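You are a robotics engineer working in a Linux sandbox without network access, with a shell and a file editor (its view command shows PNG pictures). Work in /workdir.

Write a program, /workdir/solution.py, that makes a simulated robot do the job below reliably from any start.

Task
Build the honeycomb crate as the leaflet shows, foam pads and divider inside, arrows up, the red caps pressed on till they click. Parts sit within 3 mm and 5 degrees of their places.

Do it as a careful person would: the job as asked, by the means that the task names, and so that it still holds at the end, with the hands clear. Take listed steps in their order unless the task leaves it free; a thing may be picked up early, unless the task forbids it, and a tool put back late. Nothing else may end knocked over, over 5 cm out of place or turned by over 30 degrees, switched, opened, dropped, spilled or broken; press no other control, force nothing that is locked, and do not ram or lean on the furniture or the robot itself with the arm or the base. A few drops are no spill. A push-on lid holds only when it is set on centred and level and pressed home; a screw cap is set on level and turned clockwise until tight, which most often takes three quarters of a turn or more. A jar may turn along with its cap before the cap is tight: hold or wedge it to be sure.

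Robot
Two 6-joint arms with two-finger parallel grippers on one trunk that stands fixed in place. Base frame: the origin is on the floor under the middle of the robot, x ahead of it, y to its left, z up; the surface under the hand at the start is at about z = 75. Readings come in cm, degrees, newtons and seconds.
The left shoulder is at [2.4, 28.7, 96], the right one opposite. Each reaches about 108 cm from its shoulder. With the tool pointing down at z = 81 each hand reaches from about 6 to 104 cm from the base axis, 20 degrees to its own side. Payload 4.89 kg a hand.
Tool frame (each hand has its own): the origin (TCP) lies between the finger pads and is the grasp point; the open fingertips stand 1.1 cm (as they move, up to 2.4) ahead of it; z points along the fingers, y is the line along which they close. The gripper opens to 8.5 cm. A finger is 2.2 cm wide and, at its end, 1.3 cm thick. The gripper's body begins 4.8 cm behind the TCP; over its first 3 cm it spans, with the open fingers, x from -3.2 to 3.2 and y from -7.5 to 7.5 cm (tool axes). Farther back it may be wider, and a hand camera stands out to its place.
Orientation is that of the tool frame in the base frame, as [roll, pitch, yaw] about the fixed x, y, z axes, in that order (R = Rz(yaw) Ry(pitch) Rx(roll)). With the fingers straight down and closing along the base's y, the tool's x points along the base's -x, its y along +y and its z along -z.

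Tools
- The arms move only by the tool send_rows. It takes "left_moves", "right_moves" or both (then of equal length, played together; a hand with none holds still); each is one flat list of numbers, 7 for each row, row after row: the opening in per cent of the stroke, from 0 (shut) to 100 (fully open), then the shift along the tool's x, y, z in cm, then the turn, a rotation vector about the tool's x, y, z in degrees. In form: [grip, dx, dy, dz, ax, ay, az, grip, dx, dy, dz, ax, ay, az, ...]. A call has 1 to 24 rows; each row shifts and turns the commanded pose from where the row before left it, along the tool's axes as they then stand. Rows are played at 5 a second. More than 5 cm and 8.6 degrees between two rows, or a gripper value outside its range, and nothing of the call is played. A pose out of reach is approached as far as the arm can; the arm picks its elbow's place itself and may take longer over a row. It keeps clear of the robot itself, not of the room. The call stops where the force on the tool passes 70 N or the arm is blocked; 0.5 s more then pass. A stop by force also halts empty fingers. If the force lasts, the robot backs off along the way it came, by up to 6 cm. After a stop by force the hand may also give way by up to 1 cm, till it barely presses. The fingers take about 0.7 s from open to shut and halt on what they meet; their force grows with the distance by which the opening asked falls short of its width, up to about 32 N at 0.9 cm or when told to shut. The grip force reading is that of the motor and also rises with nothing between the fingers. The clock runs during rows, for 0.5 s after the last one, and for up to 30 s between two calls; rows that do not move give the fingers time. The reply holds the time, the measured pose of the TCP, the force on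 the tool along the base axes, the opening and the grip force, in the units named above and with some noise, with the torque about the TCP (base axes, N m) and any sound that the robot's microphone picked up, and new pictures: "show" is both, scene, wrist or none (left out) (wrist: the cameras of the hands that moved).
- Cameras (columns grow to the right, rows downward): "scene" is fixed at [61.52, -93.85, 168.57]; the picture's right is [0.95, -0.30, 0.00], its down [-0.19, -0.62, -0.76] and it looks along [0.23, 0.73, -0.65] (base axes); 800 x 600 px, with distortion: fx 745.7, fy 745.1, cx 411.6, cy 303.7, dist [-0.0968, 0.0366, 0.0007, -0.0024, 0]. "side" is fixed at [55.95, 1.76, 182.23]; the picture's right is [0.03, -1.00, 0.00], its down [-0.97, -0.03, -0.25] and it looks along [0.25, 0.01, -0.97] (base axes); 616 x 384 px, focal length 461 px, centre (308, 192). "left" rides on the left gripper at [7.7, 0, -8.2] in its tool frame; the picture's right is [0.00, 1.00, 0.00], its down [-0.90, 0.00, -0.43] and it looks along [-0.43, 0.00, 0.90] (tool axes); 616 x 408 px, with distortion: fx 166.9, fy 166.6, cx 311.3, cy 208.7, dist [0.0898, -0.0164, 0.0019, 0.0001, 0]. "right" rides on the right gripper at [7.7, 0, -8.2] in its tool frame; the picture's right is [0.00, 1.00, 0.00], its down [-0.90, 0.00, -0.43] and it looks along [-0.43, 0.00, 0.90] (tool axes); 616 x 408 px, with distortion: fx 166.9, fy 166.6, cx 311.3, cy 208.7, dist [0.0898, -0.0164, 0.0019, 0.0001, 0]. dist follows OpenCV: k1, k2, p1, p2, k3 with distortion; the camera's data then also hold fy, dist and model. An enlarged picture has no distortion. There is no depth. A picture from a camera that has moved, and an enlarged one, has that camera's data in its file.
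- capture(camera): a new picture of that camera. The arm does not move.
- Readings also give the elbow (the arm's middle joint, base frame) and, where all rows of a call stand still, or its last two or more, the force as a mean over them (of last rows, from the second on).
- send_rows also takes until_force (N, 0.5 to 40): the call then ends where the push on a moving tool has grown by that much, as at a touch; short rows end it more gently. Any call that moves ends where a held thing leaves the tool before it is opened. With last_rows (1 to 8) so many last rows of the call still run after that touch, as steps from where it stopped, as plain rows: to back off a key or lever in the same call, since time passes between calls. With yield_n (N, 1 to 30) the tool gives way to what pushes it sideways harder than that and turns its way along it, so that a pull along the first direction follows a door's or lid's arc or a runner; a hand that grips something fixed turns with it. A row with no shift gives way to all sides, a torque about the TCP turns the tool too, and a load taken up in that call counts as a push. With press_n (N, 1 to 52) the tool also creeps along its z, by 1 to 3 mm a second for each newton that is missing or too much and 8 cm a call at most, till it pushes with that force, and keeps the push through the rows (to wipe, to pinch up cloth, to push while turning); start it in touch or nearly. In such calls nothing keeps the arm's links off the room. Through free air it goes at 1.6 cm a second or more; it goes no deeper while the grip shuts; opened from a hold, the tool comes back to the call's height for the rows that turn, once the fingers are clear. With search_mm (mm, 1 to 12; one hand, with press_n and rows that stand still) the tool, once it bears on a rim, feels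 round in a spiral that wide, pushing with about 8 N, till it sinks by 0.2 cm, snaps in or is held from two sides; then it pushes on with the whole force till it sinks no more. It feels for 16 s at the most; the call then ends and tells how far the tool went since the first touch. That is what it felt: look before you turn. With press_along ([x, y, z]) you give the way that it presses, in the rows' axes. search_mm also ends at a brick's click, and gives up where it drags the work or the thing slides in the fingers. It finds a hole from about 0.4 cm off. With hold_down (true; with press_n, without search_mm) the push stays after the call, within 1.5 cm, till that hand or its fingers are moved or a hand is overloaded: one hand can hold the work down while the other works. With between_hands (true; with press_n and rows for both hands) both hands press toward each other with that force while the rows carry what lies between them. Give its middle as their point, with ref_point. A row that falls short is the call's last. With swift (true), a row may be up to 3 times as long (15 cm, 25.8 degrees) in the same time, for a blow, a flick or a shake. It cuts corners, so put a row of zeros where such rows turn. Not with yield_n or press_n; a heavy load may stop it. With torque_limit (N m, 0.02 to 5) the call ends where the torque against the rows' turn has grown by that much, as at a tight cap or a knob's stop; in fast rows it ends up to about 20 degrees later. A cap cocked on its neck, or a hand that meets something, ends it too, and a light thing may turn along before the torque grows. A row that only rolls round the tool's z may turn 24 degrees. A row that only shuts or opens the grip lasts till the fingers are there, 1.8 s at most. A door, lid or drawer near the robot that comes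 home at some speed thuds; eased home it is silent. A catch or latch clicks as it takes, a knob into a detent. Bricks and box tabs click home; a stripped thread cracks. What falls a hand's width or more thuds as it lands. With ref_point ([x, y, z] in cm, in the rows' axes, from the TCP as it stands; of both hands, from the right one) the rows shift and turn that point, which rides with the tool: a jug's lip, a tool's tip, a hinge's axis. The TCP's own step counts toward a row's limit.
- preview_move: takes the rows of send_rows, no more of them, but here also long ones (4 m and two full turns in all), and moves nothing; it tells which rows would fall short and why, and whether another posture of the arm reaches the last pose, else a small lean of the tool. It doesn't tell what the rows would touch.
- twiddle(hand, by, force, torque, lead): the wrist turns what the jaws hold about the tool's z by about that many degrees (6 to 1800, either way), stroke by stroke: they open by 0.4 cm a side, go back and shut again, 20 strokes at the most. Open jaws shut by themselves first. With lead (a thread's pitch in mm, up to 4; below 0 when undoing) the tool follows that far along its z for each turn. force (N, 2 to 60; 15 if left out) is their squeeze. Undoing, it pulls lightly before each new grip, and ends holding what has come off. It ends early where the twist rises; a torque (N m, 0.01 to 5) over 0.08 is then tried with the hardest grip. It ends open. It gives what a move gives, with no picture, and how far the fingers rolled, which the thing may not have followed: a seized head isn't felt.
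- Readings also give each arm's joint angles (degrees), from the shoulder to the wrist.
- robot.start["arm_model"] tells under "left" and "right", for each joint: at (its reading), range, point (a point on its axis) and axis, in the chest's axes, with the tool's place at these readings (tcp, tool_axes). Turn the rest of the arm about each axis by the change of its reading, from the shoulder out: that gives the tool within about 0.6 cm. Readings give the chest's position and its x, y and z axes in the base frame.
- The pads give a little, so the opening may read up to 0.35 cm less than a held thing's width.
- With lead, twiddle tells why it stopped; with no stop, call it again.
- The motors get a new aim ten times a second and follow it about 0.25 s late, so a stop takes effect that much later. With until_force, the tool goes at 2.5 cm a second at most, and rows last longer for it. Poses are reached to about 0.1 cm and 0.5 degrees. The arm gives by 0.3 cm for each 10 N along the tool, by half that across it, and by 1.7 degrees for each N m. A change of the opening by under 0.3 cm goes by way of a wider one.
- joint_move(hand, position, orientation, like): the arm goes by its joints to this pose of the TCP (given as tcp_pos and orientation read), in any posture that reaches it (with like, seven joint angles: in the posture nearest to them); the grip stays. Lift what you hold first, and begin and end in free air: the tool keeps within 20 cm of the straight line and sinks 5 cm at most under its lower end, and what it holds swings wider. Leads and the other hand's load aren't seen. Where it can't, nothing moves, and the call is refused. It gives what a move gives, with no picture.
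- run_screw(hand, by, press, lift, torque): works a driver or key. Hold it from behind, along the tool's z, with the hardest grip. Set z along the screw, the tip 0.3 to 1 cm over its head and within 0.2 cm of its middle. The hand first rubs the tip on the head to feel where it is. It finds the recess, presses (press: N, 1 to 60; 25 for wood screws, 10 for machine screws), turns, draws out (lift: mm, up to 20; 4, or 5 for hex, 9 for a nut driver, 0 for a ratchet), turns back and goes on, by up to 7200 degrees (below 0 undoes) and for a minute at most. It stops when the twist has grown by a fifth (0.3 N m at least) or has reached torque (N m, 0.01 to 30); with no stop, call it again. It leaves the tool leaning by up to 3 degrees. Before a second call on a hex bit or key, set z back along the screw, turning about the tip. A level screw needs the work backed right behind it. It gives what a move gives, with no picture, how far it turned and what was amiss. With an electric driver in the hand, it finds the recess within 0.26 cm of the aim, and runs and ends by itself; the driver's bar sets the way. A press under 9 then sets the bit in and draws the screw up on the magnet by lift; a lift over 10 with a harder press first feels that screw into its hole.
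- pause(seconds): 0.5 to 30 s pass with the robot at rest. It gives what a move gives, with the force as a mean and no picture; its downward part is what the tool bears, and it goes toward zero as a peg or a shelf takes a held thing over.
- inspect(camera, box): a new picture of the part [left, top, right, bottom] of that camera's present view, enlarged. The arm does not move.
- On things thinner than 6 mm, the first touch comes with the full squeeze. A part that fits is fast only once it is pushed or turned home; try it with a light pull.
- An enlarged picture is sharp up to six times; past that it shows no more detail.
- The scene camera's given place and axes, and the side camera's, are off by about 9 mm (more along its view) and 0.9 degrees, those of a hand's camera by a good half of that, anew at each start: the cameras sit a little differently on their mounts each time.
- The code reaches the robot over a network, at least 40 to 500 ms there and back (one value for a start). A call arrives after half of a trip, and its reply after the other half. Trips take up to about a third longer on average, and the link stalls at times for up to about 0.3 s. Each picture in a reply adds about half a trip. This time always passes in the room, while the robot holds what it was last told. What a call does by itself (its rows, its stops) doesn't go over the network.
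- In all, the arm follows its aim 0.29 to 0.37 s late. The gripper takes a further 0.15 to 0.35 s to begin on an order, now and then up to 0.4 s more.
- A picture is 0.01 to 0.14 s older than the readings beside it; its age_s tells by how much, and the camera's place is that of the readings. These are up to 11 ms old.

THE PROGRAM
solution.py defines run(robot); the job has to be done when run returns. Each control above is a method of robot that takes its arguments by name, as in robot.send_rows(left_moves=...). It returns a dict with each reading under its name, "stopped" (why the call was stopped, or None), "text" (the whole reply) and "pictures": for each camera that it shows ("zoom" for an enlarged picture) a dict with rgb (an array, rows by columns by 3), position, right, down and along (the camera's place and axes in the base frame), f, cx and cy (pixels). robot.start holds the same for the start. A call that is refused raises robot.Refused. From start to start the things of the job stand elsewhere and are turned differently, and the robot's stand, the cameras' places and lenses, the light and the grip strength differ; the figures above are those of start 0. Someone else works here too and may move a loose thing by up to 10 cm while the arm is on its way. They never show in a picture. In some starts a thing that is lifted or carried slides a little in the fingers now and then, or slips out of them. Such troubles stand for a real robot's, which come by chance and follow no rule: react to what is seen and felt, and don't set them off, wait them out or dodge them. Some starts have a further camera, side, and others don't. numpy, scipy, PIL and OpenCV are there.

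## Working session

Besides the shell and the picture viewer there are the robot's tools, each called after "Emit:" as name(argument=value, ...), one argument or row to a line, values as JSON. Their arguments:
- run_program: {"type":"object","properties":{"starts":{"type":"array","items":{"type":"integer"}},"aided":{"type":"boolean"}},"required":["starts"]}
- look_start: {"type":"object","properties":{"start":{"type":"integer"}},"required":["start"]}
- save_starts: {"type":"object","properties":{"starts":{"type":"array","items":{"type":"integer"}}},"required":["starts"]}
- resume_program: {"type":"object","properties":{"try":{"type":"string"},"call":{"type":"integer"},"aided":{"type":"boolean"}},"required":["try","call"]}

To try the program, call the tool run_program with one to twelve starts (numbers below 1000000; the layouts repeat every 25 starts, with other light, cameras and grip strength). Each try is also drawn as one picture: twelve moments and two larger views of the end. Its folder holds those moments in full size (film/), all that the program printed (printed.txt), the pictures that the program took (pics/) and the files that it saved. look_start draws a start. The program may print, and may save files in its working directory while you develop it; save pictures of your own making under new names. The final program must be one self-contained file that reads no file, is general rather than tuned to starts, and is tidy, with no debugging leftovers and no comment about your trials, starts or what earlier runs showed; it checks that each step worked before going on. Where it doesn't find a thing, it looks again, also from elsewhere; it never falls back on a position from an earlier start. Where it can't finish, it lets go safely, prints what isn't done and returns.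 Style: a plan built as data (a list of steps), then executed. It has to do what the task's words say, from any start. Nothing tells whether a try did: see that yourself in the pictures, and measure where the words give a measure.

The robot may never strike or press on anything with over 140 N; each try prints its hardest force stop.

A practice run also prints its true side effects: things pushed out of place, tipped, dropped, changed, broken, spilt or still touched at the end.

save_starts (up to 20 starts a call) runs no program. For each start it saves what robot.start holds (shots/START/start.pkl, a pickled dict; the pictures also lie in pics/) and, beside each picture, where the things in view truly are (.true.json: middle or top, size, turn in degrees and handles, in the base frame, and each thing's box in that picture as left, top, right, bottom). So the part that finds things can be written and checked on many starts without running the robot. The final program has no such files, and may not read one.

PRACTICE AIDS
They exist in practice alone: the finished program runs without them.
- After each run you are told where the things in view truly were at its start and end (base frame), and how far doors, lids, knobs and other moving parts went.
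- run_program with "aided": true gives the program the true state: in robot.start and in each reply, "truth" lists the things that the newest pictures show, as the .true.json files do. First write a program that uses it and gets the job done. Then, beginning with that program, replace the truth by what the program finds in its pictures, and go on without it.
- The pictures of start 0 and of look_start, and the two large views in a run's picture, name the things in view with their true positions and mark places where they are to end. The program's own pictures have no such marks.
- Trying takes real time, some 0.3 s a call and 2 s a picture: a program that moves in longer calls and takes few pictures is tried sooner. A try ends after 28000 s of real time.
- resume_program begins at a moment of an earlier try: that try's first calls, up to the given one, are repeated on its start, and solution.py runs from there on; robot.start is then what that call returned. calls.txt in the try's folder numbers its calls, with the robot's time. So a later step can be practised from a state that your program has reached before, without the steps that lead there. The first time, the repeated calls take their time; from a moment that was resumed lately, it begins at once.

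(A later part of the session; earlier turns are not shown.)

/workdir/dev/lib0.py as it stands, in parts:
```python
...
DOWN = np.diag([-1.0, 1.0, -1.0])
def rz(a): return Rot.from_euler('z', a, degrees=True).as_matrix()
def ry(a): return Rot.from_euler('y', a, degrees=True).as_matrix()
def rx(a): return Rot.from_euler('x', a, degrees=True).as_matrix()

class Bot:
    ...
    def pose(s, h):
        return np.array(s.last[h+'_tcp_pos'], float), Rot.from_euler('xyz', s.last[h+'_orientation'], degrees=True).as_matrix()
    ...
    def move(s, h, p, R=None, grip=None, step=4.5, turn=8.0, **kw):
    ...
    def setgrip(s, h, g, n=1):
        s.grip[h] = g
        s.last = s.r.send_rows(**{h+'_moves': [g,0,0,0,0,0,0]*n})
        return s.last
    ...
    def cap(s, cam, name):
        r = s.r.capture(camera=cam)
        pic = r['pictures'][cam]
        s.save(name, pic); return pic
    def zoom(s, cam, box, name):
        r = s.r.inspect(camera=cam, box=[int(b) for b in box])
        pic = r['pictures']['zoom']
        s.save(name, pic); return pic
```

View /workdir/runs/006_start0/m.png

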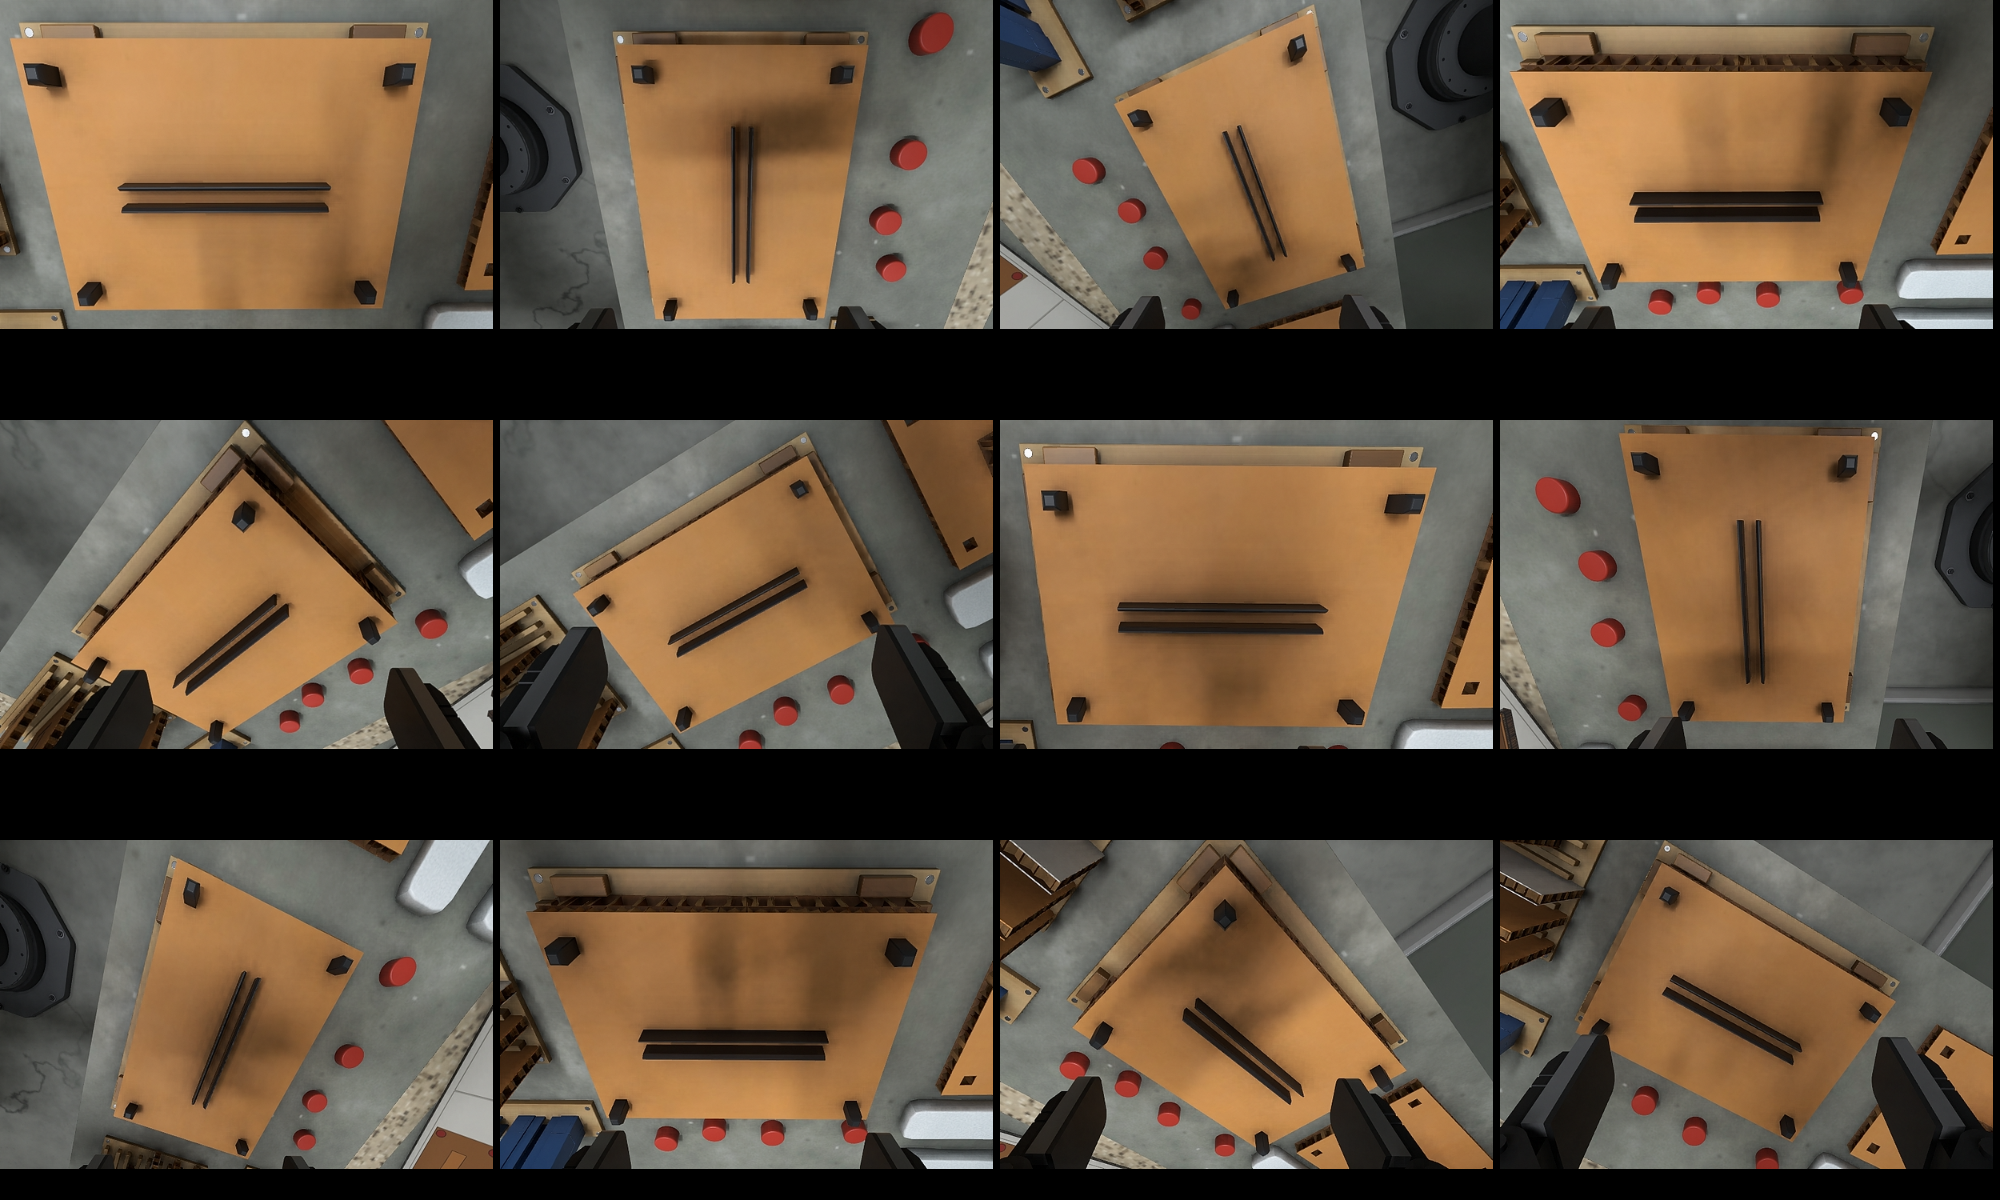

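```bash
cd /workdir; cat > dev/vis0.py <<'E'
import pickle, sys, numpy as np, cv2
from scipy.spatial.transform import Rotation as Rot
from scipy.optimize import least_squares
from scipy.ndimage import gaussian_filter1d
np.set_printoptions(precision=3,suppress=True,linewidth=160)
CAMP=np.array([7.7,0,-8.2]); CAMR=np.array([[0,1,0],[-0.9029,0,-0.43],[-0.43,0,0.9029]]).T
CAMR=Rot.from_matrix(CAMR).as_matrix()
class V:
    def __init__(s,f,h):
        d=pickle.load(open(f,'rb')); s.h=h; s.pic=d['pic']; st=d['state']; s.st=st
        s.p=np.array(st[h+'_tcp_pos']); s.R=Rot.from_euler('xyz',st[h+'_orientation'],degrees=True).as_matrix()
        s.rgb=s.pic['rgb']; s.lab=cv2.cvtColor(s.rgb.astype(np.float32)/255,cv2.COLOR_RGB2Lab)
        s.f,s.c=s.pic['f'],np.array([s.pic['cx'],s.pic['cy']])
    def cam(s,m):
        return s.p+s.R@(CAMP+m[:3]), s.R@CAMR@Rot.from_rotvec(m[3:6],degrees=True).as_matrix()
    def proj(s,P,m):
        c,A=s.cam(m); q=(P-c)@A
        return q[...,:2]/q[...,2:]*s.f+s.c
    def ray(s,uv,m):
        c,A=s.cam(m); d=A@np.r_[(np.array(uv)-s.c)/s.f,1]; return c,d/np.linalg.norm(d)
def prof(img,uv,n,r,step=0.5):
    t=np.arange(-r,r+1e-6,step); tg=np.c_[-n[:,1],n[:,0]]
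    acc=0
    for k in (-2,-1,0,1,2):
        q=(uv[:,None]+n[:,None]*t[None,:,None]+tg[:,None]*k).astype(np.float32)
        acc=acc+cv2.remap(img,q[...,0],q[...,1],cv2.INTER_LINEAR,borderMode=cv2.BORDER_REPLICATE)
    return t,acc/5
def deckpts(b,N=40):
    x,y,z,yaw,W,L=b
    t=np.linspace(-.95,.95,N); P=[];O=[]
    for s in (-1,1):
        P+= [np.c_[np.full(N,s*W/2),t*L/2,0*t],np.c_[t*W/2,np.full(N,s*L/2),0*t]]
        O+= [np.tile([s,0,0],(N,1)),np.tile([0,s,0],(N,1))]
    R=Rot.from_euler('z',yaw,degrees=True).as_matrix()
    return np.vstack(P)@R.T+[x,y,z],np.vstack(O)@R.T
def measure(v,m,b,r):
    P,O=deckpts(b); T=np.cross(O,[0,0,1])
    uv=v.proj(P,m); t=v.proj(P+.1*T,m)-uv; t/=np.linalg.norm(t,axis=1)[:,None]; n=np.c_[-t[:,1],t[:,0]]
    n*=np.sign(((v.proj(P+.1*O,m)-uv)*n).sum(1))[:,None]
    ts,pr=prof(v.lab,uv,n,r)
    g=np.linalg.norm(gaussian_filter1d(pr,2,axis=1,order=1),axis=2)*2
    off=np.full(len(P),np.nan)
    H,W=v.rgb.shape[:2]
    for i in range(len(P)):
        if not(3<uv[i,0]<W-3 and 3<uv[i,1]<H-3): continue
        if pr[i,0,2]<20 or pr[i,0,1]<5: continue
        pk=[k for k in range(1,len(ts)-1) if g[i,k]>=g[i,k-1] and g[i,k]>g[i,k+1] and g[i,k]>max(2.0,.35*g[i].max())]
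        if pk:
            k=pk[0]; off[i]=ts[k]+.25*(g[i,k-1]-g[i,k+1])/(g[i,k-1]-2*g[i,k]+g[i,k+1])
    ok=np.isfinite(off)
    return ok,uv+n*off[:,None],n
def calib(views,b0=(75,5,80,0,18.4,25),fix=False,verbose=True):
    x=np.r_[np.zeros(12),b0]
    M=lambda x,v:x[:6] if v.h=='left' else x[6:12]
    for r in (40,25,12,6,4,4):
        ms=[measure(v,M(x,v),x[12:],r) for v in views]
        def res(x,each=False):
            P,_=deckpts(x[12:])
            o=[((v.proj(P,M(x,v))-q)*n).sum(1)[ok] for v,(ok,q,n) in zip(views,ms)]
            return o if each else np.concatenate(o+[x[:12]*.1]+([(x[16:]-b0[4:])*1000] if fix else []))
        x=least_squares(res,x,loss='cauchy',f_scale=max(.4,r/8)).x
    if verbose:
        print(x[:6],x[6:12],x[12:]); print([ (len(o),round(float(np.median(np.abs(o))),2)) for o in res(x,True)])
    return x
if __name__=='__main__':
    for s in (0,3):
        vs=[V(f'runs/006_start{s}/cal_{h}{i}.pkl',h) for h in ('left','right') for i in range(6)]
        calib(vs); calib(vs[:6]); calib(vs[6:]); calib(vs[:3]+vs[6:9]);calib(vs[3:6]+vs[9:])
E
python3 dev/vis0.py
```

```text
[ 0.111  0.251  0.02  -0.348  0.533  0.273] [-0.045  0.002 -0.561  0.048  0.101 -0.516] [75.203  4.005 80.303  0.035 18.427 25.034]
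[(160, 0.17), (154, 0.18), (153, 0.26), (152, 0.07), (141, 0.1), (150, 0.1), (152, 0.13), (152, 0.16), (153, 0.3), (151, 0.15), (141, 0.26), (152, 0.12)]
[ 0.096  0.24   0.003 -0.333  0.57   0.202] [-0.  0.  0. -0.  0. -0.] [75.219  4.008 80.313  0.126 18.431 25.034]
[(160, 0.12), (154, 0.11), (153, 0.15), (152, 0.06), (141, 0.11), (150, 0.08)]
[0. 0. 0. 0. 0. 0.] [-0.04   0.009 -0.483  0.021  0.082 -0.51 ] [75.187  3.994 80.296  0.008 18.38  24.97 ]
[(152, 0.15), (152, 0.19), (154, 0.19), (152, 0.14), (141, 0.19), (152, 0.09)]
[ 0.127  0.35   5.272 -0.353  0.38   0.122] [ 0.018  0.031  4.694 -0.043  0.088 -0.617] [75.203  4.006 75.015  0.107 18.458 25.075]
[(160, 0.11), (154, 0.17), (153, 0.16), (152, 0.1), (151, 0.06), (154, 0.12)]
[ 0.117  0.192  0.014 -0.331  0.657  0.378] [-0.016  0.03  -0.522 -0.02   0.087 -0.493] [75.185  4.03  80.312 -0.006 18.42  25.003]
[(153, 0.05), (141, 0.09), (151, 0.09), (151, 0.07), (141, 0.1), (152, 0.06)]
[ 0.582 -0.26  -0.636 -0.091 -0.053 -0.612] [-0.19  -0.071  0.606  0.002 -0.632 -0.117] [75.195  4.003 80.311  0.002 18.441 25.042]
[(160, 0.08), (155, 0.26), (155, 0.24), (154, 0.08), (140, 0.12), (146, 0.13), (153, 0.28), (142, 0.23), (156, 0.17), (153, 0.26), (148, 0.31), (156, 0.35)]
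[ 0.578 -0.242 -0.601 -0.089 -0.086 -0.533] [-0. -0. -0. -0. -0.  0.] [75.183  4.012 80.306 -0.104 18.411 25.012]
[(160, 0.11), (155, 0.22), (155, 0.32), (154, 0.1), (140, 0.09), (146, 0.06)]
[0. 0. 0. 0. 0. 0.] [-0.16  -0.092  0.588 -0.029 -0.573 -0.208] [75.195  4.012 80.283  0.142 18.492 25.088]
[(153, 0.27), (142, 0.26), (156, 0.2), (153, 0.14), (148, 0.38), (156, 0.18)]
[ 0.58  -0.229  1.758 -0.114  0.003 -0.952] [-0.232 -0.037  2.989  0.065 -0.594 -0.384] [75.191  4.01  77.977  0.292 18.394 24.991]
[(160, 0.12), (155, 0.11), (155, 0.18), (153, 0.14), (142, 0.1), (156, 0.13)]
[ 0.433 -0.313 -0.623 -0.076  0.036 -0.653] [-0.362 -0.116  0.609  0.03  -0.575 -0.126] [75.231  4.01  80.486  0.067 18.32  24.864]
[(154, 0.06), (139, 0.14), (146, 0.1), (153, 0.09), (150, 0.17), (156, 0.13)]
```

```bash
cd /workdir; cat >> dev/lib0.py <<'E'

CAMP = np.array([7.7,0,-8.2])
def boxof(b, h, pts, margin=4):
    pic = b.r.start['pictures'][h] if h in b.r.start['pictures'] else {'f':166.9,'fy':166.6,'cx':311.3,'cy':208.7,'dist':np.array([0.0898,-0.0164,0.0019,0.0001,0])}
    p,R = b.pose(h)
    c = p + R@CAMP
    A = (R @ np.array([[0,1,0],[-0.9029,0,-0.43],[-0.43,0,0.9029]]).T).T
    q = (np.array(pts,float)-c)@A.T
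    uv,_ = cv2.projectPoints(q, np.zeros(3), np.zeros(3), np.array([[pic['f'],0,pic['cx']],[0,pic['fy'],pic['cy']],[0,0,1]]), pic['dist'])
    uv = uv[:,0]
    lo = np.maximum(uv.min(0)-margin,0); hi=np.minimum(uv.max(0)+margin,[616,408])
    return [lo[0],lo[1],hi[0],hi[1]]
def cube(c, d):
    return [np.array(c)+np.array(d)*[a,b_,c_]/2 for a in (-1,1) for b_ in (-1,1) for c_ in (-1,1)]
def fine(b,h,p,R,n=3,verbose=False,**kw):
    for i in range(n):
        b.move(h,p,R,**kw)
        e=b.pose(h)[0]-p; a=Rot.from_matrix(b.pose(h)[1]@R.T).as_rotvec(degrees=True)
        if verbose: print('  fine',i,e.round(2),a.round(2))
        if np.abs(e).max()<0.03 and np.abs(a).max()<.12: break
E
cat dev/lib0.py > solution.py; cat >> solution.py <<'E'

def run(robot):
    b = Bot(robot)
    b.move('right',[55,-35,108],DOWN)
    fine(b,'left',[74,12,88],DOWN,5,True)
    b.zoom('left',boxof(b,'left',cube([68,14.5,81.3],[2,2,2.4])),'peg_a')
    b.zoom('left',boxof(b,'left',cube([75.2,10,81],[3,3,2])),'rail_a')
    R=rz(-90)@ry(-35)@DOWN
    fine(b,'left',[75.2,16,86],R,5,True)
    b.zoom('left',boxof(b,'left',cube([75.2,10,81],[3,3,2])),'rail_b')
    b.zoom('left',boxof(b,'left',cube([68,14.5,81.3],[2,2,2.4])),'peg_b')
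    b.move('left',[75,16,95],DOWN)
    fine(b,'left',[80,33,90],DOWN,5,True)
    b.zoom('left',boxof(b,'left',cube([75.2,37.7,77],[19,26,4])),'lid_a')
    b.zoom('left',boxof(b,'left',cube([68,27.2,76.5],[4,4,2])),'lid_hole')
    b.zoom('left',boxof(b,'left',cube([89,31,76],[6,17,2])),'pad_a')
    R=ry(-40)@DOWN
    fine(b,'left',[66,30,85],R,5,True)
    b.zoom('left',boxof(b,'left',cube([75.2,37.7,77],[19,26,4])),'lid_b')
    b.move('left',[62,22,105],DOWN)
    R=ry(-20)@DOWN
    fine(b,'right',[94,-23,97],R,5,True)
    b.zoom('right',boxof(b,'right',cube([90,-23,84],[5,20,10])),'post_a')
    R=ry(-8)@DOWN
    fine(b,'right',[93,-25.5,93],R,5,True)
    b.zoom('right',boxof(b,'right',cube([90,-25.5,86],[4,5,5])),'post_b')
    R=ry(-50)@DOWN
    fine(b,'right',[88,-28,94],R,5,True)
    b.zoom('right',boxof(b,'right',cube([90,-28,84],[4,9,10])),'post_c')
    b.move('right',[66,-8,100],rz(90)@DOWN)
    R=rz(90)@ry(-0)@DOWN
    fine(b,'right',[73,-24.5,95],R,5,True)
    b.zoom('right',boxof(b,'right',cube([73,-24.5,85],[16,20,2])),'rack_a')
    b.cap('right','rack_full')
    b.move('right',[60,-10,95],rz(90)@DOWN)
    b.move('left',[60,14,97],rz(-90)@ry(-50)@DOWN)
    for g in (100,60,25,0):
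        b.setgrip('right',g,3)
        b.zoom('left',boxof(b,'left',cube([60,-10,101],[16,16,18])),f'grip{g}')
        print(g,b.last['right_width'],b.last['right_gripper_force'])
    b.move('right',[60,-10,95],DOWN)
    b.zoom('left',boxof(b,'left',cube([58,-10,102],[18,16,20])),f'gripside')
E
```

```text
(no output)
```

Emit:
run_program(
  starts=[0],
  aided=true,
)

```text
start 0: the program ran to its end; ended at 91 s after 69 calls; force stops 0; side effects: none; picture: runs/007_start0/film.png
truly, at the start (base frame, cm): corner post middle [90.5, -16.0, 82.1], turned -90.0 degrees; corner post middle [90.5, -20.0, 82.1], turned 0.0 degrees; corner post middle [89.5, -25.0, 82.1], turned 90.0 degrees; corner post middle [89.5, -31.0, 82.1], turned 180.0 degrees; short wall middle [66.4, -24.5, 80.8], turned -90.0 degrees; short wall middle [69.7, -24.5, 80.8], turned -90.0 degrees; white divider middle [73.0, -24.5, 80.0], turned -90.0 degrees; long wall middle [76.3, -24.5, 80.8], turned -90.0 degrees; long wall middle [79.6, -24.5, 80.8], turned -90.0 degrees; foam pad middle [89.0, 31.0, 76.0], turned -90.0 degrees; foam pad middle [97.9, 31.8, 76.0], turned -91.0 degrees; crate lid middle [75.2, 37.7, 77.2], turned -89.0 degrees; corner cap middle [91.2, 17.8, 75.9], turned -25.0 degrees; corner cap middle [91.8, 8.1, 75.9], turned -12.0 degrees; corner cap middle [91.0, 1.1, 75.9], turned 27.0 degrees; corner cap middle [93.0, -4.8, 75.9], turned 6.0 degrees
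truly, at the end (base frame, cm): corner post middle [90.5, -16.0, 82.1], turned -90.0 degrees; corner post middle [90.5, -20.0, 82.1], turned 0.0 degrees; corner post middle [89.5, -25.0, 82.1], turned 90.0 degrees; corner post middle [89.5, -31.0, 82.1], turned 180.0 degrees; short wall middle [66.4, -24.5, 80.8], turned -90.0 degrees; short wall middle [69.7, -24.5, 80.8], turned -90.0 degrees; white divider middle [73.0, -24.5, 80.0], turned -90.0 degrees; long wall middle [76.3, -24.5, 80.8], turned -90.0 degrees; long wall middle [79.6, -24.5, 80.8], turned -90.0 degrees; foam pad middle [89.0, 31.0, 76.0], turned -90.0 degrees; foam pad middle [97.9, 31.8, 76.0], turned -91.0 degrees; crate lid middle [75.2, 37.7, 77.2], turned -89.0 degrees; corner cap middle [91.2, 17.8, 75.9], turned -25.0 degrees; corner cap middle [91.8, 8.1, 75.9], turned -12.0 degrees; corner cap middle [91.0, 1.1, 75.9], turned 27.0 degrees; corner cap middle [93.0, -4.8, 75.9], turned 6.0 degrees
  fine 0 [-0.26  0.04 -0.05] [0.  0.1 0. ]
  fine 1 [ 0.06 -0.07  0.07] [0. 0. 0.]
  fine 2 [ 0.07  0.02 -0.06] [0. 0. 0.]
  fine 3 [0.09 0.01 0.04] [0. 0. 0.]
  fine 4 [ 0.05 -0.05  0.03] [0. 0. 0.]
  fine 0 [ 0.03 -0.02 -0.11] [-0.1  -0.33 -0.07]
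  fine 1 [-0.05 -0.04  0.12] [-0.    0.25  0.03]
  fine 2 [-0.06 -0.01  0.03] [-0.    0.16  0.09]
  fine 3 [0.08 0.06 0.03] [-0.    0.25  0.03]
  fine 4 [-0.05 -0.02  0.02] [-0.1  -0.33  0.03]
  fine 0 [ 0.15  0.06 -0.26] [-0.2  0.1  0.2]
  fine 1 [ 0.01 -0.08  0.13] [-0.1  0.1  0.2]
  fine 2 [-0.08 -0.07  0.11] [ 0.3 -0.  -0.3]
  fine 3 [-0.03  0.03  0.  ] [-0.2  0.2  0.3]
  fine 4 [-0.03  0.02  0.02] [ 0.3 -0.  -0.3]
  fine 0 [ 0.05 -0.12 -0.04] [-0.08 -0.4  -0.06]
  fine 1 [-0.14  0.02  0.07] [ 0.08  0.2  -0.04]
  fine 2 [ 0.1  -0.05 -0.07] [ 0.08  0.2  -0.04]
  fine 3 [-0.03  0.08 -0.06] [-0.08 -0.3   0.44]
  fine 4 [ 0.06 -0.04  0.04] [-0.08 -0.3  -0.06]
  fine 0 [-0.23  0.3   0.23] [-0.09  0.1   0.17]
  fine 1 [ 0.07 -0.09  0.03] [-0.  -0.1 -0.3]
  fine 2 [-0.01 -0.2   0.03] [ 0.  -0.1  0.2]
  fine 3 [0.07 0.01 0.06] [ 0.  -0.1  0.2]
  fine 4 [-0.02 -0.05 -0.14] [ 0.19  0.4  -0.33]
  fine 0 [ 0.22 -0.02 -0.06] [ 0.  -0.3  0.2]
  fine 1 [ 0.    0.06 -0.14] [ 0.  -0.2  0.2]
  fine 2 [-0.03 -0.03  0.01] [ 0.2   0.2  -0.27]
  fine 3 [-0.01  0.07  0.13] [-0.5  -0.1  -0.27]
  fine 4 [-0.06 -0.13 -0.1 ] [0.2  0.2  0.23]
  fine 0 [-0.01  0.05  0.08] [ 0.13  0.2  -0.05]
  fine 1 [ 0.04  0.06 -0.02] [ 0.  -0.2 -0. ]
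  fine 2 [-0.01 -0.03  0.06] [ 0.  -0.2 -0. ]
  fine 3 [-0.02 -0.03 -0.01] [ 0.13  0.2  -0.05]
  fine 4 [ 0.01  0.03 -0.02] [-0.  -0.2 -0. ]
  fine 0 [0.04 0.03 0.09] [-0. -0.  0.]
  fine 1 [0.05 0.08 0.  ] [-0.1 -0.1  0. ]
  fine 2 [-0.06 -0.02 -0.08] [-0.1 -0.1  0. ]
  fine 3 [ 0.03 -0.06 -0.08] [0.1 0.4 0. ]
  fine 4 [-0.05  0.09  0.14] [ 0.4 -0.3 -0. ]
100 8.51 0.0
60 5.09 0.1
25 2.1 0.1
0 0.01 23.6
```

```bash
cd /workdir; cat > dev/mont.py <<'E'
import sys,cv2,numpy as np
out=sys.argv[1]; nc=int(sys.argv[2]); sc=float(sys.argv[3]); fs=sys.argv[4:]
ims=[cv2.imread(f) for f in fs]
ims=[cv2.resize(i,None,fx=sc,fy=sc,interpolation=cv2.INTER_AREA if sc<1 else cv2.INTER_CUBIC) for i in ims]
h=max(i.shape[0] for i in ims); w=max(i.shape[1] for i in ims)
c=np.zeros(((len(ims)+nc-1)//nc*h,nc*w,3),np.uint8)
for k,i in enumerate(ims):
    y,x=k//nc*h,k%nc*w
    c[y:y+i.shape[0],x:x+i.shape[1]]=i
    cv2.putText(c,fs[k].split('/')[-1][:-4],(x+4,y+14),0,.5,(0,255,0),1)
cv2.imwrite(out,c)
E
cd runs/007_start0; python3 ../../dev/mont.py m.png 3 1 peg_a.png peg_b.png rail_a.png rail_b.png lid_a.png lid_hole.png lid_b.png pad_a.png rack_a.png; python3 ../../dev/mont.py m2.png 3 1 post_a.png post_b.png post_c.png grip100.png grip60.png grip25.png grip0.png gripside.png rack_full.png
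```

```text
(no output)
```

View /workdir/runs/007_start0/m.png

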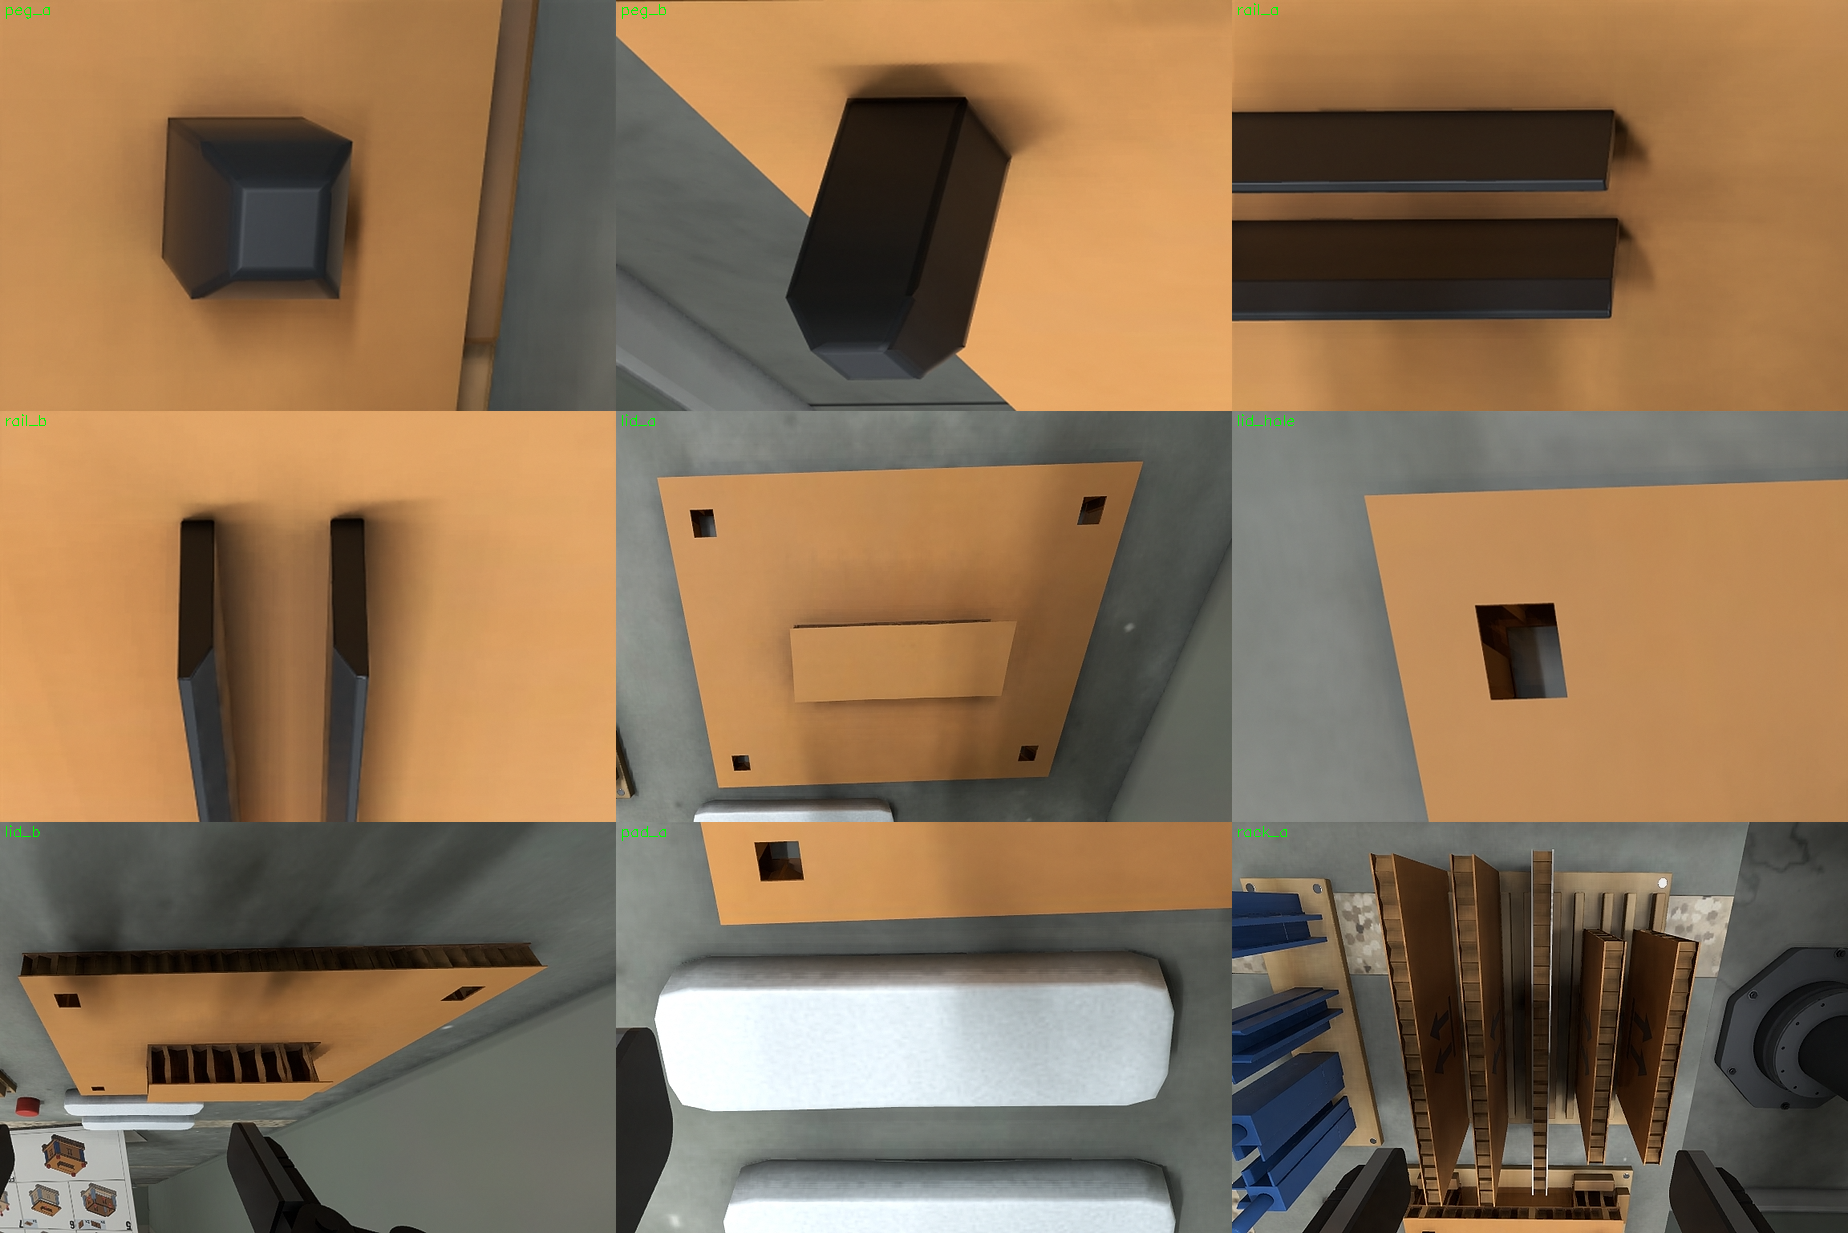

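View /workdir/runs/007_start0/m2.png

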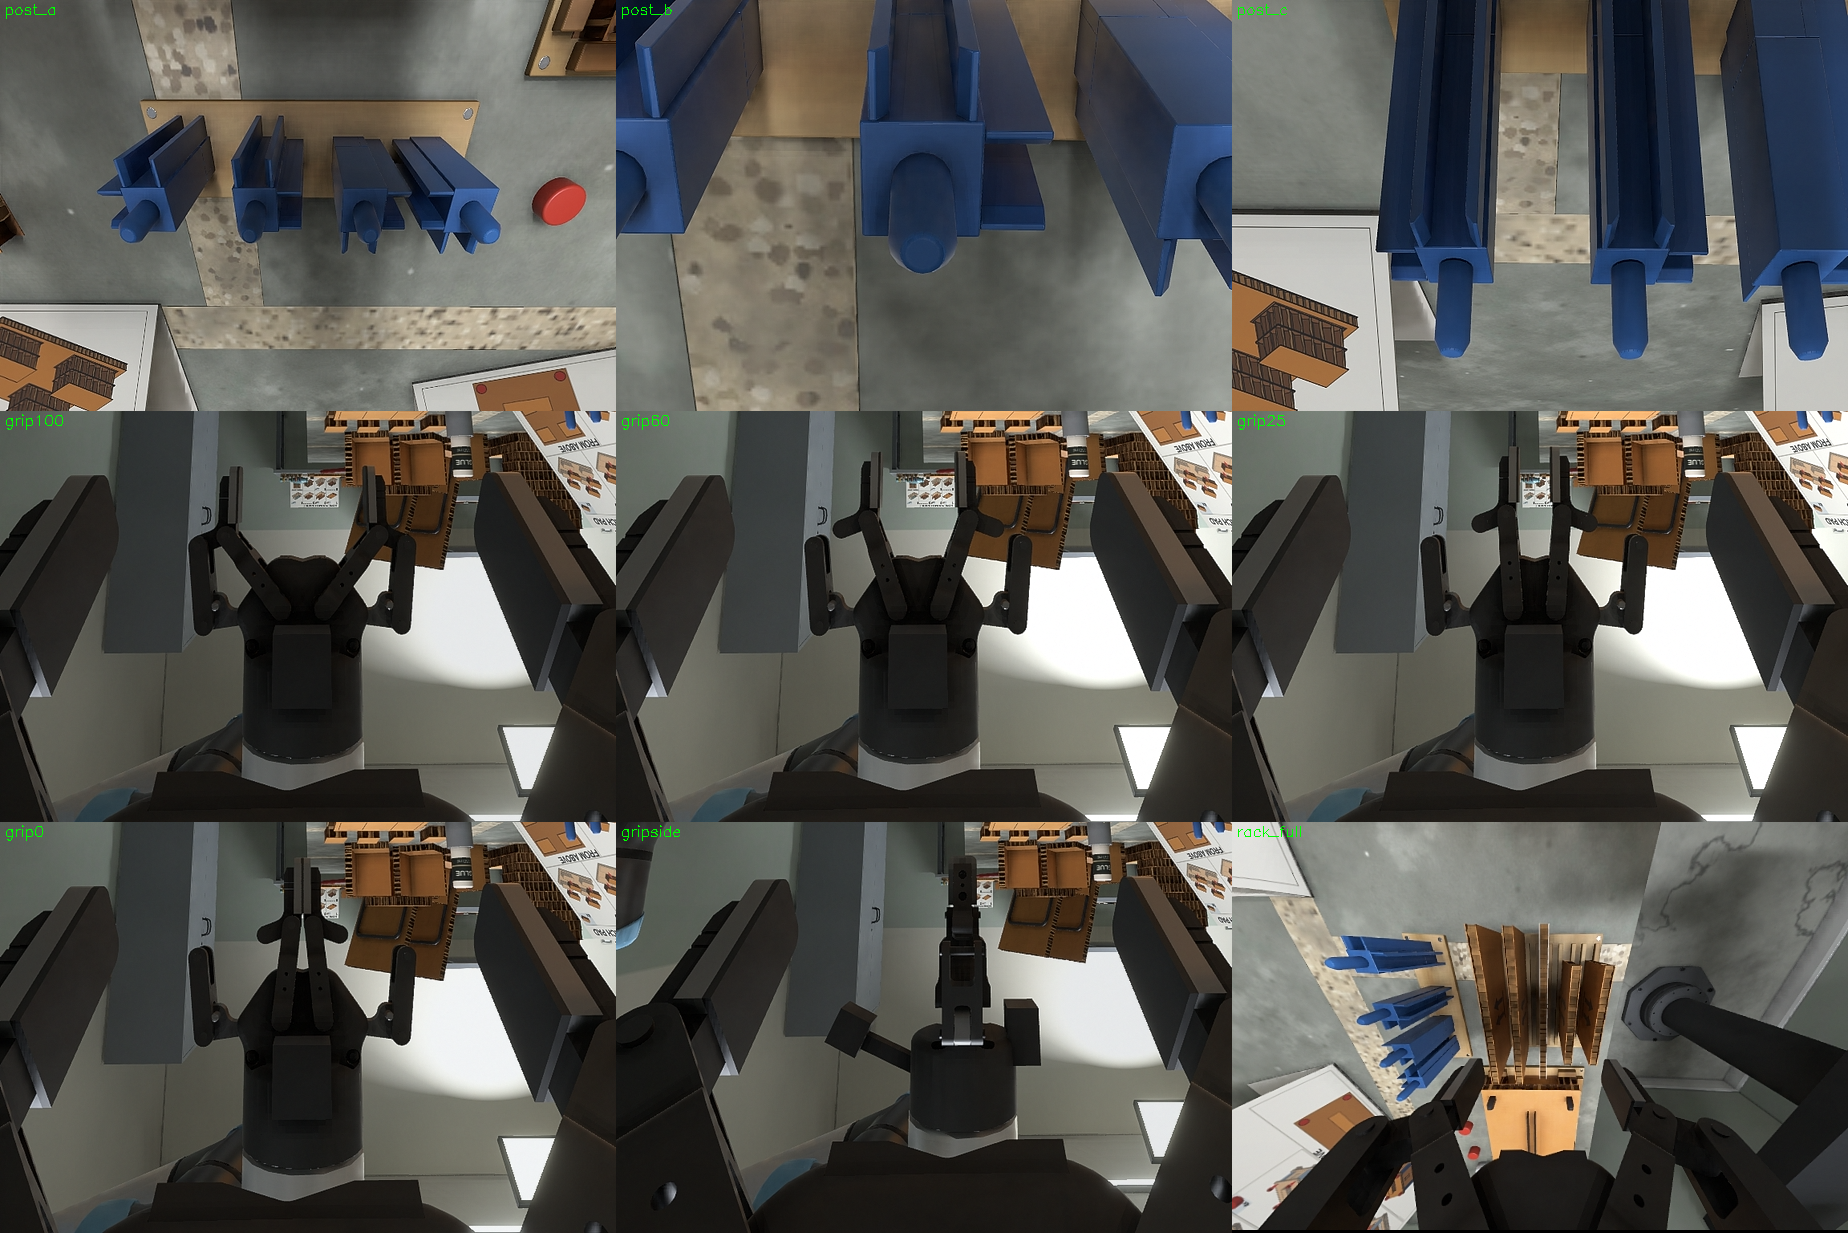

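```bash
cd /workdir; cat > dev/meas1.py <<'E'
import sys; sys.path.insert(0,'dev')
from vis0 import *
M={'left':np.array([0.111,0.251,0.02,-0.348,0.533,0.273]),'right':np.array([-0.045,0.002,-0.561,0.048,0.101,-0.516])}
D='runs/007_start0/'
def on(name,h,ax,val,*uvs,off=(0,0)):
    v=V(D+name+'.pkl',h)
    for uv in uvs:
        c,d=v.ray(np.array(uv)-off,M[h]); print(name,uv,c+d*(val-c[ax])/d[ax])
if __name__=='__main__':
    on('peg_b','left',2,80.3,(847,98),(966,98),(1011,157),off=(616,0))
    on('peg_b','left',1,15.0,(786,297),(915,293),off=(616,0))
    on('peg_b','left',1,14.8,(812,349),(890,349),off=(616,0))
    on('peg_a','left',2,82.3,(240,190),(325,190),(238,272),(320,272))
    on('rail_b','left',2,80.3,(181,520-411),(214,520-411),(331,520-411),(363,520-411))
    on('rail_b','left',1,10,(178,678-411),(213,648-411),(190,678-411),(333,648-411),(368,678-411),(357,678-411))
    on('lid_a','left',2,76.5,(658,478),(1143,462),(1049,776),(719,787),(690,510),(714,509),(716,537),(694,538),(1083,497),(1107,496),(1101,524),(1077,525),off=(616,411))
    on('lid_hole','left',2,76.5,(1364,495),(1475,605),(1554,603),(1567,697),(1492,699),off=(1232,411))
    on('lid_a','left',2,79.5,(790,629),(1017,621),(1002,695),(795,702),off=(616,411))
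    on('lid_b','left',0,65.8,(22,954),(19,977),off=(0,822))
    on('post_b','right',2,85.7,(861,122),(983,122),(981,236),(862,236),(868,50),(876,50),(972,50),(980,50),(1053,131),(1052,139),(1045,226),off=(616,0))
    on('post_c','right',0,89.05,(1592,250),(1661,250),off=(1232,0))
    on('post_c','right',0,90,(1612,300),(1648,300),(1613,345),(1648,345),(1621,356),(1640,356),off=(1232,0))
    on('post_c','right',0,87.9,(1593,218),(1603,218),(1596,236),(1600,236),(1660,218),(1673,218),(1666,236),(1670,236),off=(1232,0))
    v=V(D+'grip100.pkl','left'); print(v.st['right_tcp_pos'])
    on('grip100','left',1,-8.9,(232,466),(243,466),(362,466),(222,477),(218,525),off=(0,411))
    on('grip100','left',1,-8.5,(197,535),(188,545),(210,545),(197,634),(300,556),(243,660),(362,660),(243,745),off=(0,411))
    on('grip25','left',1,-8.9,(1508,447),(1518,447),(1552,447),(1499,458),(1499,503),(1471,522),(1480,512),off=(1232,411))
    on('gripside','left',1,-9,(963,857),(950,880),(975,880),(940,990),(990,990),(911,1050),(1015,1050),(847,1001),(877,1018),(856,1058),(825,1041),(1005,1000),(1038,1000),(1040,1065),(1012,1065),off=(616,822))
E
python3 dev/meas1.py
```

```text
peg_b (847, 98) [67.451 14.956 80.3  ]
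peg_b (966, 98) [68.521 14.939 80.3  ]
peg_b (1011, 157) [68.513 13.887 80.3  ]
peg_b (786, 297) [67.486 15.    82.329]
peg_b (915, 293) [68.563 15.    82.303]
peg_b (812, 349) [67.709 14.8   82.721]
peg_b (890, 349) [68.365 14.8   82.729]
peg_a (240, 190) [67.8   14.311 82.3  ]
peg_a (325, 190) [67.801 14.906 82.3  ]
peg_a (238, 272) [68.354 14.332 82.3  ]
peg_a (320, 272) [68.355 14.917 82.3  ]
rail_b (181, 109) [74.371 10.897 80.3  ]
rail_b (214, 109) [74.681 10.89  80.3  ]
rail_b (331, 109) [75.783 10.864 80.3  ]
rail_b (363, 109) [76.085 10.857 80.3  ]
rail_b (178, 267) [74.318 10.    81.53 ]
rail_b (213, 237) [74.647 10.    81.228]
rail_b (190, 267) [74.432 10.    81.531]
rail_b (333, 237) [75.797 10.    81.242]
rail_b (368, 267) [76.124 10.    81.552]
rail_b (357, 267) [76.019 10.    81.55 ]
lid_a (658, 478) [66.337 25.03  76.5  ]
lid_a (1143, 462) [65.723 50.037 76.5  ]
lid_a (1049, 776) [84.116 50.554 76.5  ]
lid_a (719, 787) [84.713 25.479 76.5  ]
lid_a (690, 510) [67.675 26.424 76.5  ]
lid_a (714, 509) [67.635 27.705 76.5  ]
lid_a (716, 537) [68.881 27.625 76.5  ]
lid_a (694, 538) [68.923 26.413 76.5  ]
lid_a (1083, 497) [67.161 47.402 76.5  ]
lid_a (1107, 496) [67.12  48.682 76.5  ]
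lid_a (1101, 524) [68.351 48.806 76.5  ]
lid_a (1077, 525) [68.392 47.487 76.5  ]
lid_hole (1364, 495) [66.309 24.98  76.5  ]
lid_hole (1475, 605) [67.661 26.403 76.5  ]
lid_hole (1554, 603) [67.639 27.641 76.5  ]
lid_hole (1567, 697) [68.869 27.661 76.5  ]
lid_hole (1492, 699) [68.893 26.449 76.5  ]
lid_a (790, 629) [73.406 31.694 79.5  ]
lid_a (1017, 621) [73.092 43.704 79.5  ]
lid_a (1002, 695) [77.054 43.819 79.5  ]
lid_a (795, 702) [77.351 31.778 79.5  ]
lid_b (22, 954) [65.8   25.237 75.581]
lid_b (19, 977) [65.8   25.289 76.963]
post_b (861, 122) [ 89.079 -26.48   85.7  ]
post_b (983, 122) [ 89.055 -24.534  85.7  ]
post_b (981, 236) [ 91.037 -24.465  85.7  ]
post_b (862, 236) [ 91.063 -26.499  85.7  ]
post_b (868, 50) [ 87.957 -26.352  85.7  ]
post_b (876, 50) [ 87.956 -26.229  85.7  ]
post_b (972, 50) [ 87.937 -24.761  85.7  ]
post_b (980, 50) [ 87.936 -24.639  85.7  ]
post_b (1053, 131) [ 89.188 -23.405  85.7  ]
post_b (1052, 139) [ 89.32  -23.409  85.7  ]
post_b (1045, 226) [ 90.838 -23.388  85.7  ]
post_c (1592, 250) [ 89.05  -26.619  85.835]
post_c (1661, 250) [ 89.05  -24.723  85.814]
post_c (1612, 300) [ 90.    -25.968  86.852]
post_c (1648, 300) [ 90.    -24.933  86.841]
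post_c (1613, 345) [ 90.    -25.975  88.233]
post_c (1648, 345) [ 90.    -24.991  88.224]
post_c (1621, 356) [ 90.    -25.76   88.559]
post_c (1640, 356) [ 90.    -25.229  88.554]
post_c (1593, 218) [ 87.9   -26.702  85.637]
post_c (1603, 218) [ 87.9   -26.448  85.634]
post_c (1596, 236) [ 87.9   -26.635  86.153]
post_c (1600, 236) [ 87.9   -26.534  86.152]
post_c (1660, 218) [ 87.9   -24.999  85.618]
post_c (1673, 218) [ 87.9   -24.668  85.614]
post_c (1666, 236) [ 87.9   -24.873  86.134]
post_c (1670, 236) [ 87.9   -24.772  86.133]
[59.97, -10.06, 94.94]
grip100 (232, 466) [55.299 -8.9   93.879]
grip100 (243, 466) [56.043 -8.9   93.883]
grip100 (362, 466) [64.102 -8.9   93.928]
grip100 (222, 477) [54.65  -8.9   94.606]
grip100 (218, 525) [54.504 -8.9   97.703]
grip100 (197, 535) [53.239 -8.5   98.299]
grip100 (188, 545) [52.691 -8.5   98.91 ]
grip100 (210, 545) [54.106 -8.5   98.919]
grip100 (197, 634) [ 53.53   -8.5   104.143]
grip100 (300, 556) [59.903 -8.5   99.625]
grip100 (243, 660) [ 56.413  -8.5   105.613]
grip100 (362, 660) [ 63.693  -8.5   105.665]
grip100 (243, 745) [ 56.536  -8.5   110.129]
grip25 (1508, 447) [58.262 -8.9   92.614]
grip25 (1518, 447) [58.945 -8.9   92.618]
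grip25 (1552, 447) [61.27 -8.9  92.63]
grip25 (1499, 458) [57.658 -8.9   93.355]
grip25 (1499, 503) [57.704 -8.9   96.32 ]
grip25 (1471, 522) [55.878 -8.9   97.522]
grip25 (1480, 512) [56.455 -8.9   96.89 ]
gripside (963, 857) [60.233 -9.    92.827]
gripside (950, 880) [59.233 -9.    94.569]
gripside (975, 880) [61.145 -9.    94.58 ]
gripside (940, 990) [ 58.543  -9.    102.349]
gripside (990, 990) [ 62.149  -9.    102.373]
gripside (911, 1050) [ 56.553  -9.    106.22 ]
gripside (1015, 1050) [ 63.829  -9.    106.272]
gripside (847, 1001) [ 51.89   -9.    103.034]
gripside (877, 1018) [ 54.087  -9.    104.161]
gripside (856, 1058) [ 52.74   -9.    106.693]
gripside (825, 1041) [ 50.506  -9.    105.609]
gripside (1005, 1000) [ 63.214  -9.    103.045]
gripside (1038, 1000) [ 65.585  -9.    103.061]
gripside (1040, 1065) [ 65.536  -9.    107.22 ]
gripside (1012, 1065) [ 63.59   -9.    107.206]
```

```bash
cd /workdir; cat dev/lib0.py > solution.py; cat >> solution.py <<'E'

def run(robot):
    np.set_printoptions(precision=2,suppress=True,linewidth=160)
    b = Bot(robot)
    h='right'
    cp,cR=b.pose(h)
    def go(p,R,step=4.5,turn=8,hold=0,**kw):
        nonlocal cp,cR
        p=np.array(p,float)
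        rv=Rot.from_matrix(cR.T@R).as_rotvec(degrees=True)
        n=max(1,int(math.ceil(max(np.linalg.norm(p-cp)/step,np.linalg.norm(rv)/turn)-1e-6)))
        rows=[]; Q=cR
        for i in range(n):
            rows+=[100,*(Q.T@(p-cp)/n),*(rv/n)]; Q=Q@Rot.from_rotvec(rv/n,degrees=True).as_matrix()
        rows+=[100,0,0,0,0,0,0]*hold
        b.last=robot.send_rows(right_moves=[float(v) for v in rows],**kw)
        cp,cR=p,R
        mp,mR=b.pose(h)
        return np.r_[mp-p,Rot.from_matrix(mR@R.T).as_rotvec(degrees=True)]
    R=rx(25)@rz(90)@DOWN
    P=np.array([76,-4,97.])
    print('first',go(P,R)); print('hold',go(P,R,hold=3))
    for s in (4,1,.3):
        for d in ([1,0,0],[-1,0,0],[0,1,0],[0,-1,0],[0,0,1],[0,0,-1]):
            e0=go(P+np.array(d)*s,R); print(s,d,e0,go(P,R))
    for i in range(1,11): print('x',i*.03,go(P+[i*.03,0,0],R)+[i*.03,0,0,0,0,0])
    go(P,R)
    for i in range(1,9): print('rot',i*.15,go(P,ry(i*.15)@R)+[0,0,0,0,i*.15,0])
    for i in range(1,4): print('rot+z',i*.15,go(P+[0,0,.5*i],ry(1.2+i*.15)@R)+[0,0,0,0,i*.15,0])
    for q in ([82,14,96],[68,14,96],[68,-6,96],[82,-6,96],[90,-20,96],[70,-24,96]):
        print(q,go(q,R),go(np.array(q)-[0,0,1],R),go(np.array(q)-[0,0,2],R,step=.25), go(np.array(q),R,step=.5,until_force=10))
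    print(b.last['text'])
E
sed -i 's/    h=.right.\n//' solution.py; sed -i "s/    cp,cR=b.pose(h)/    b.move('left',[55,30,108],DOWN); cp,cR=b.pose(h)/" solution.py
```

```text
(no output)
```

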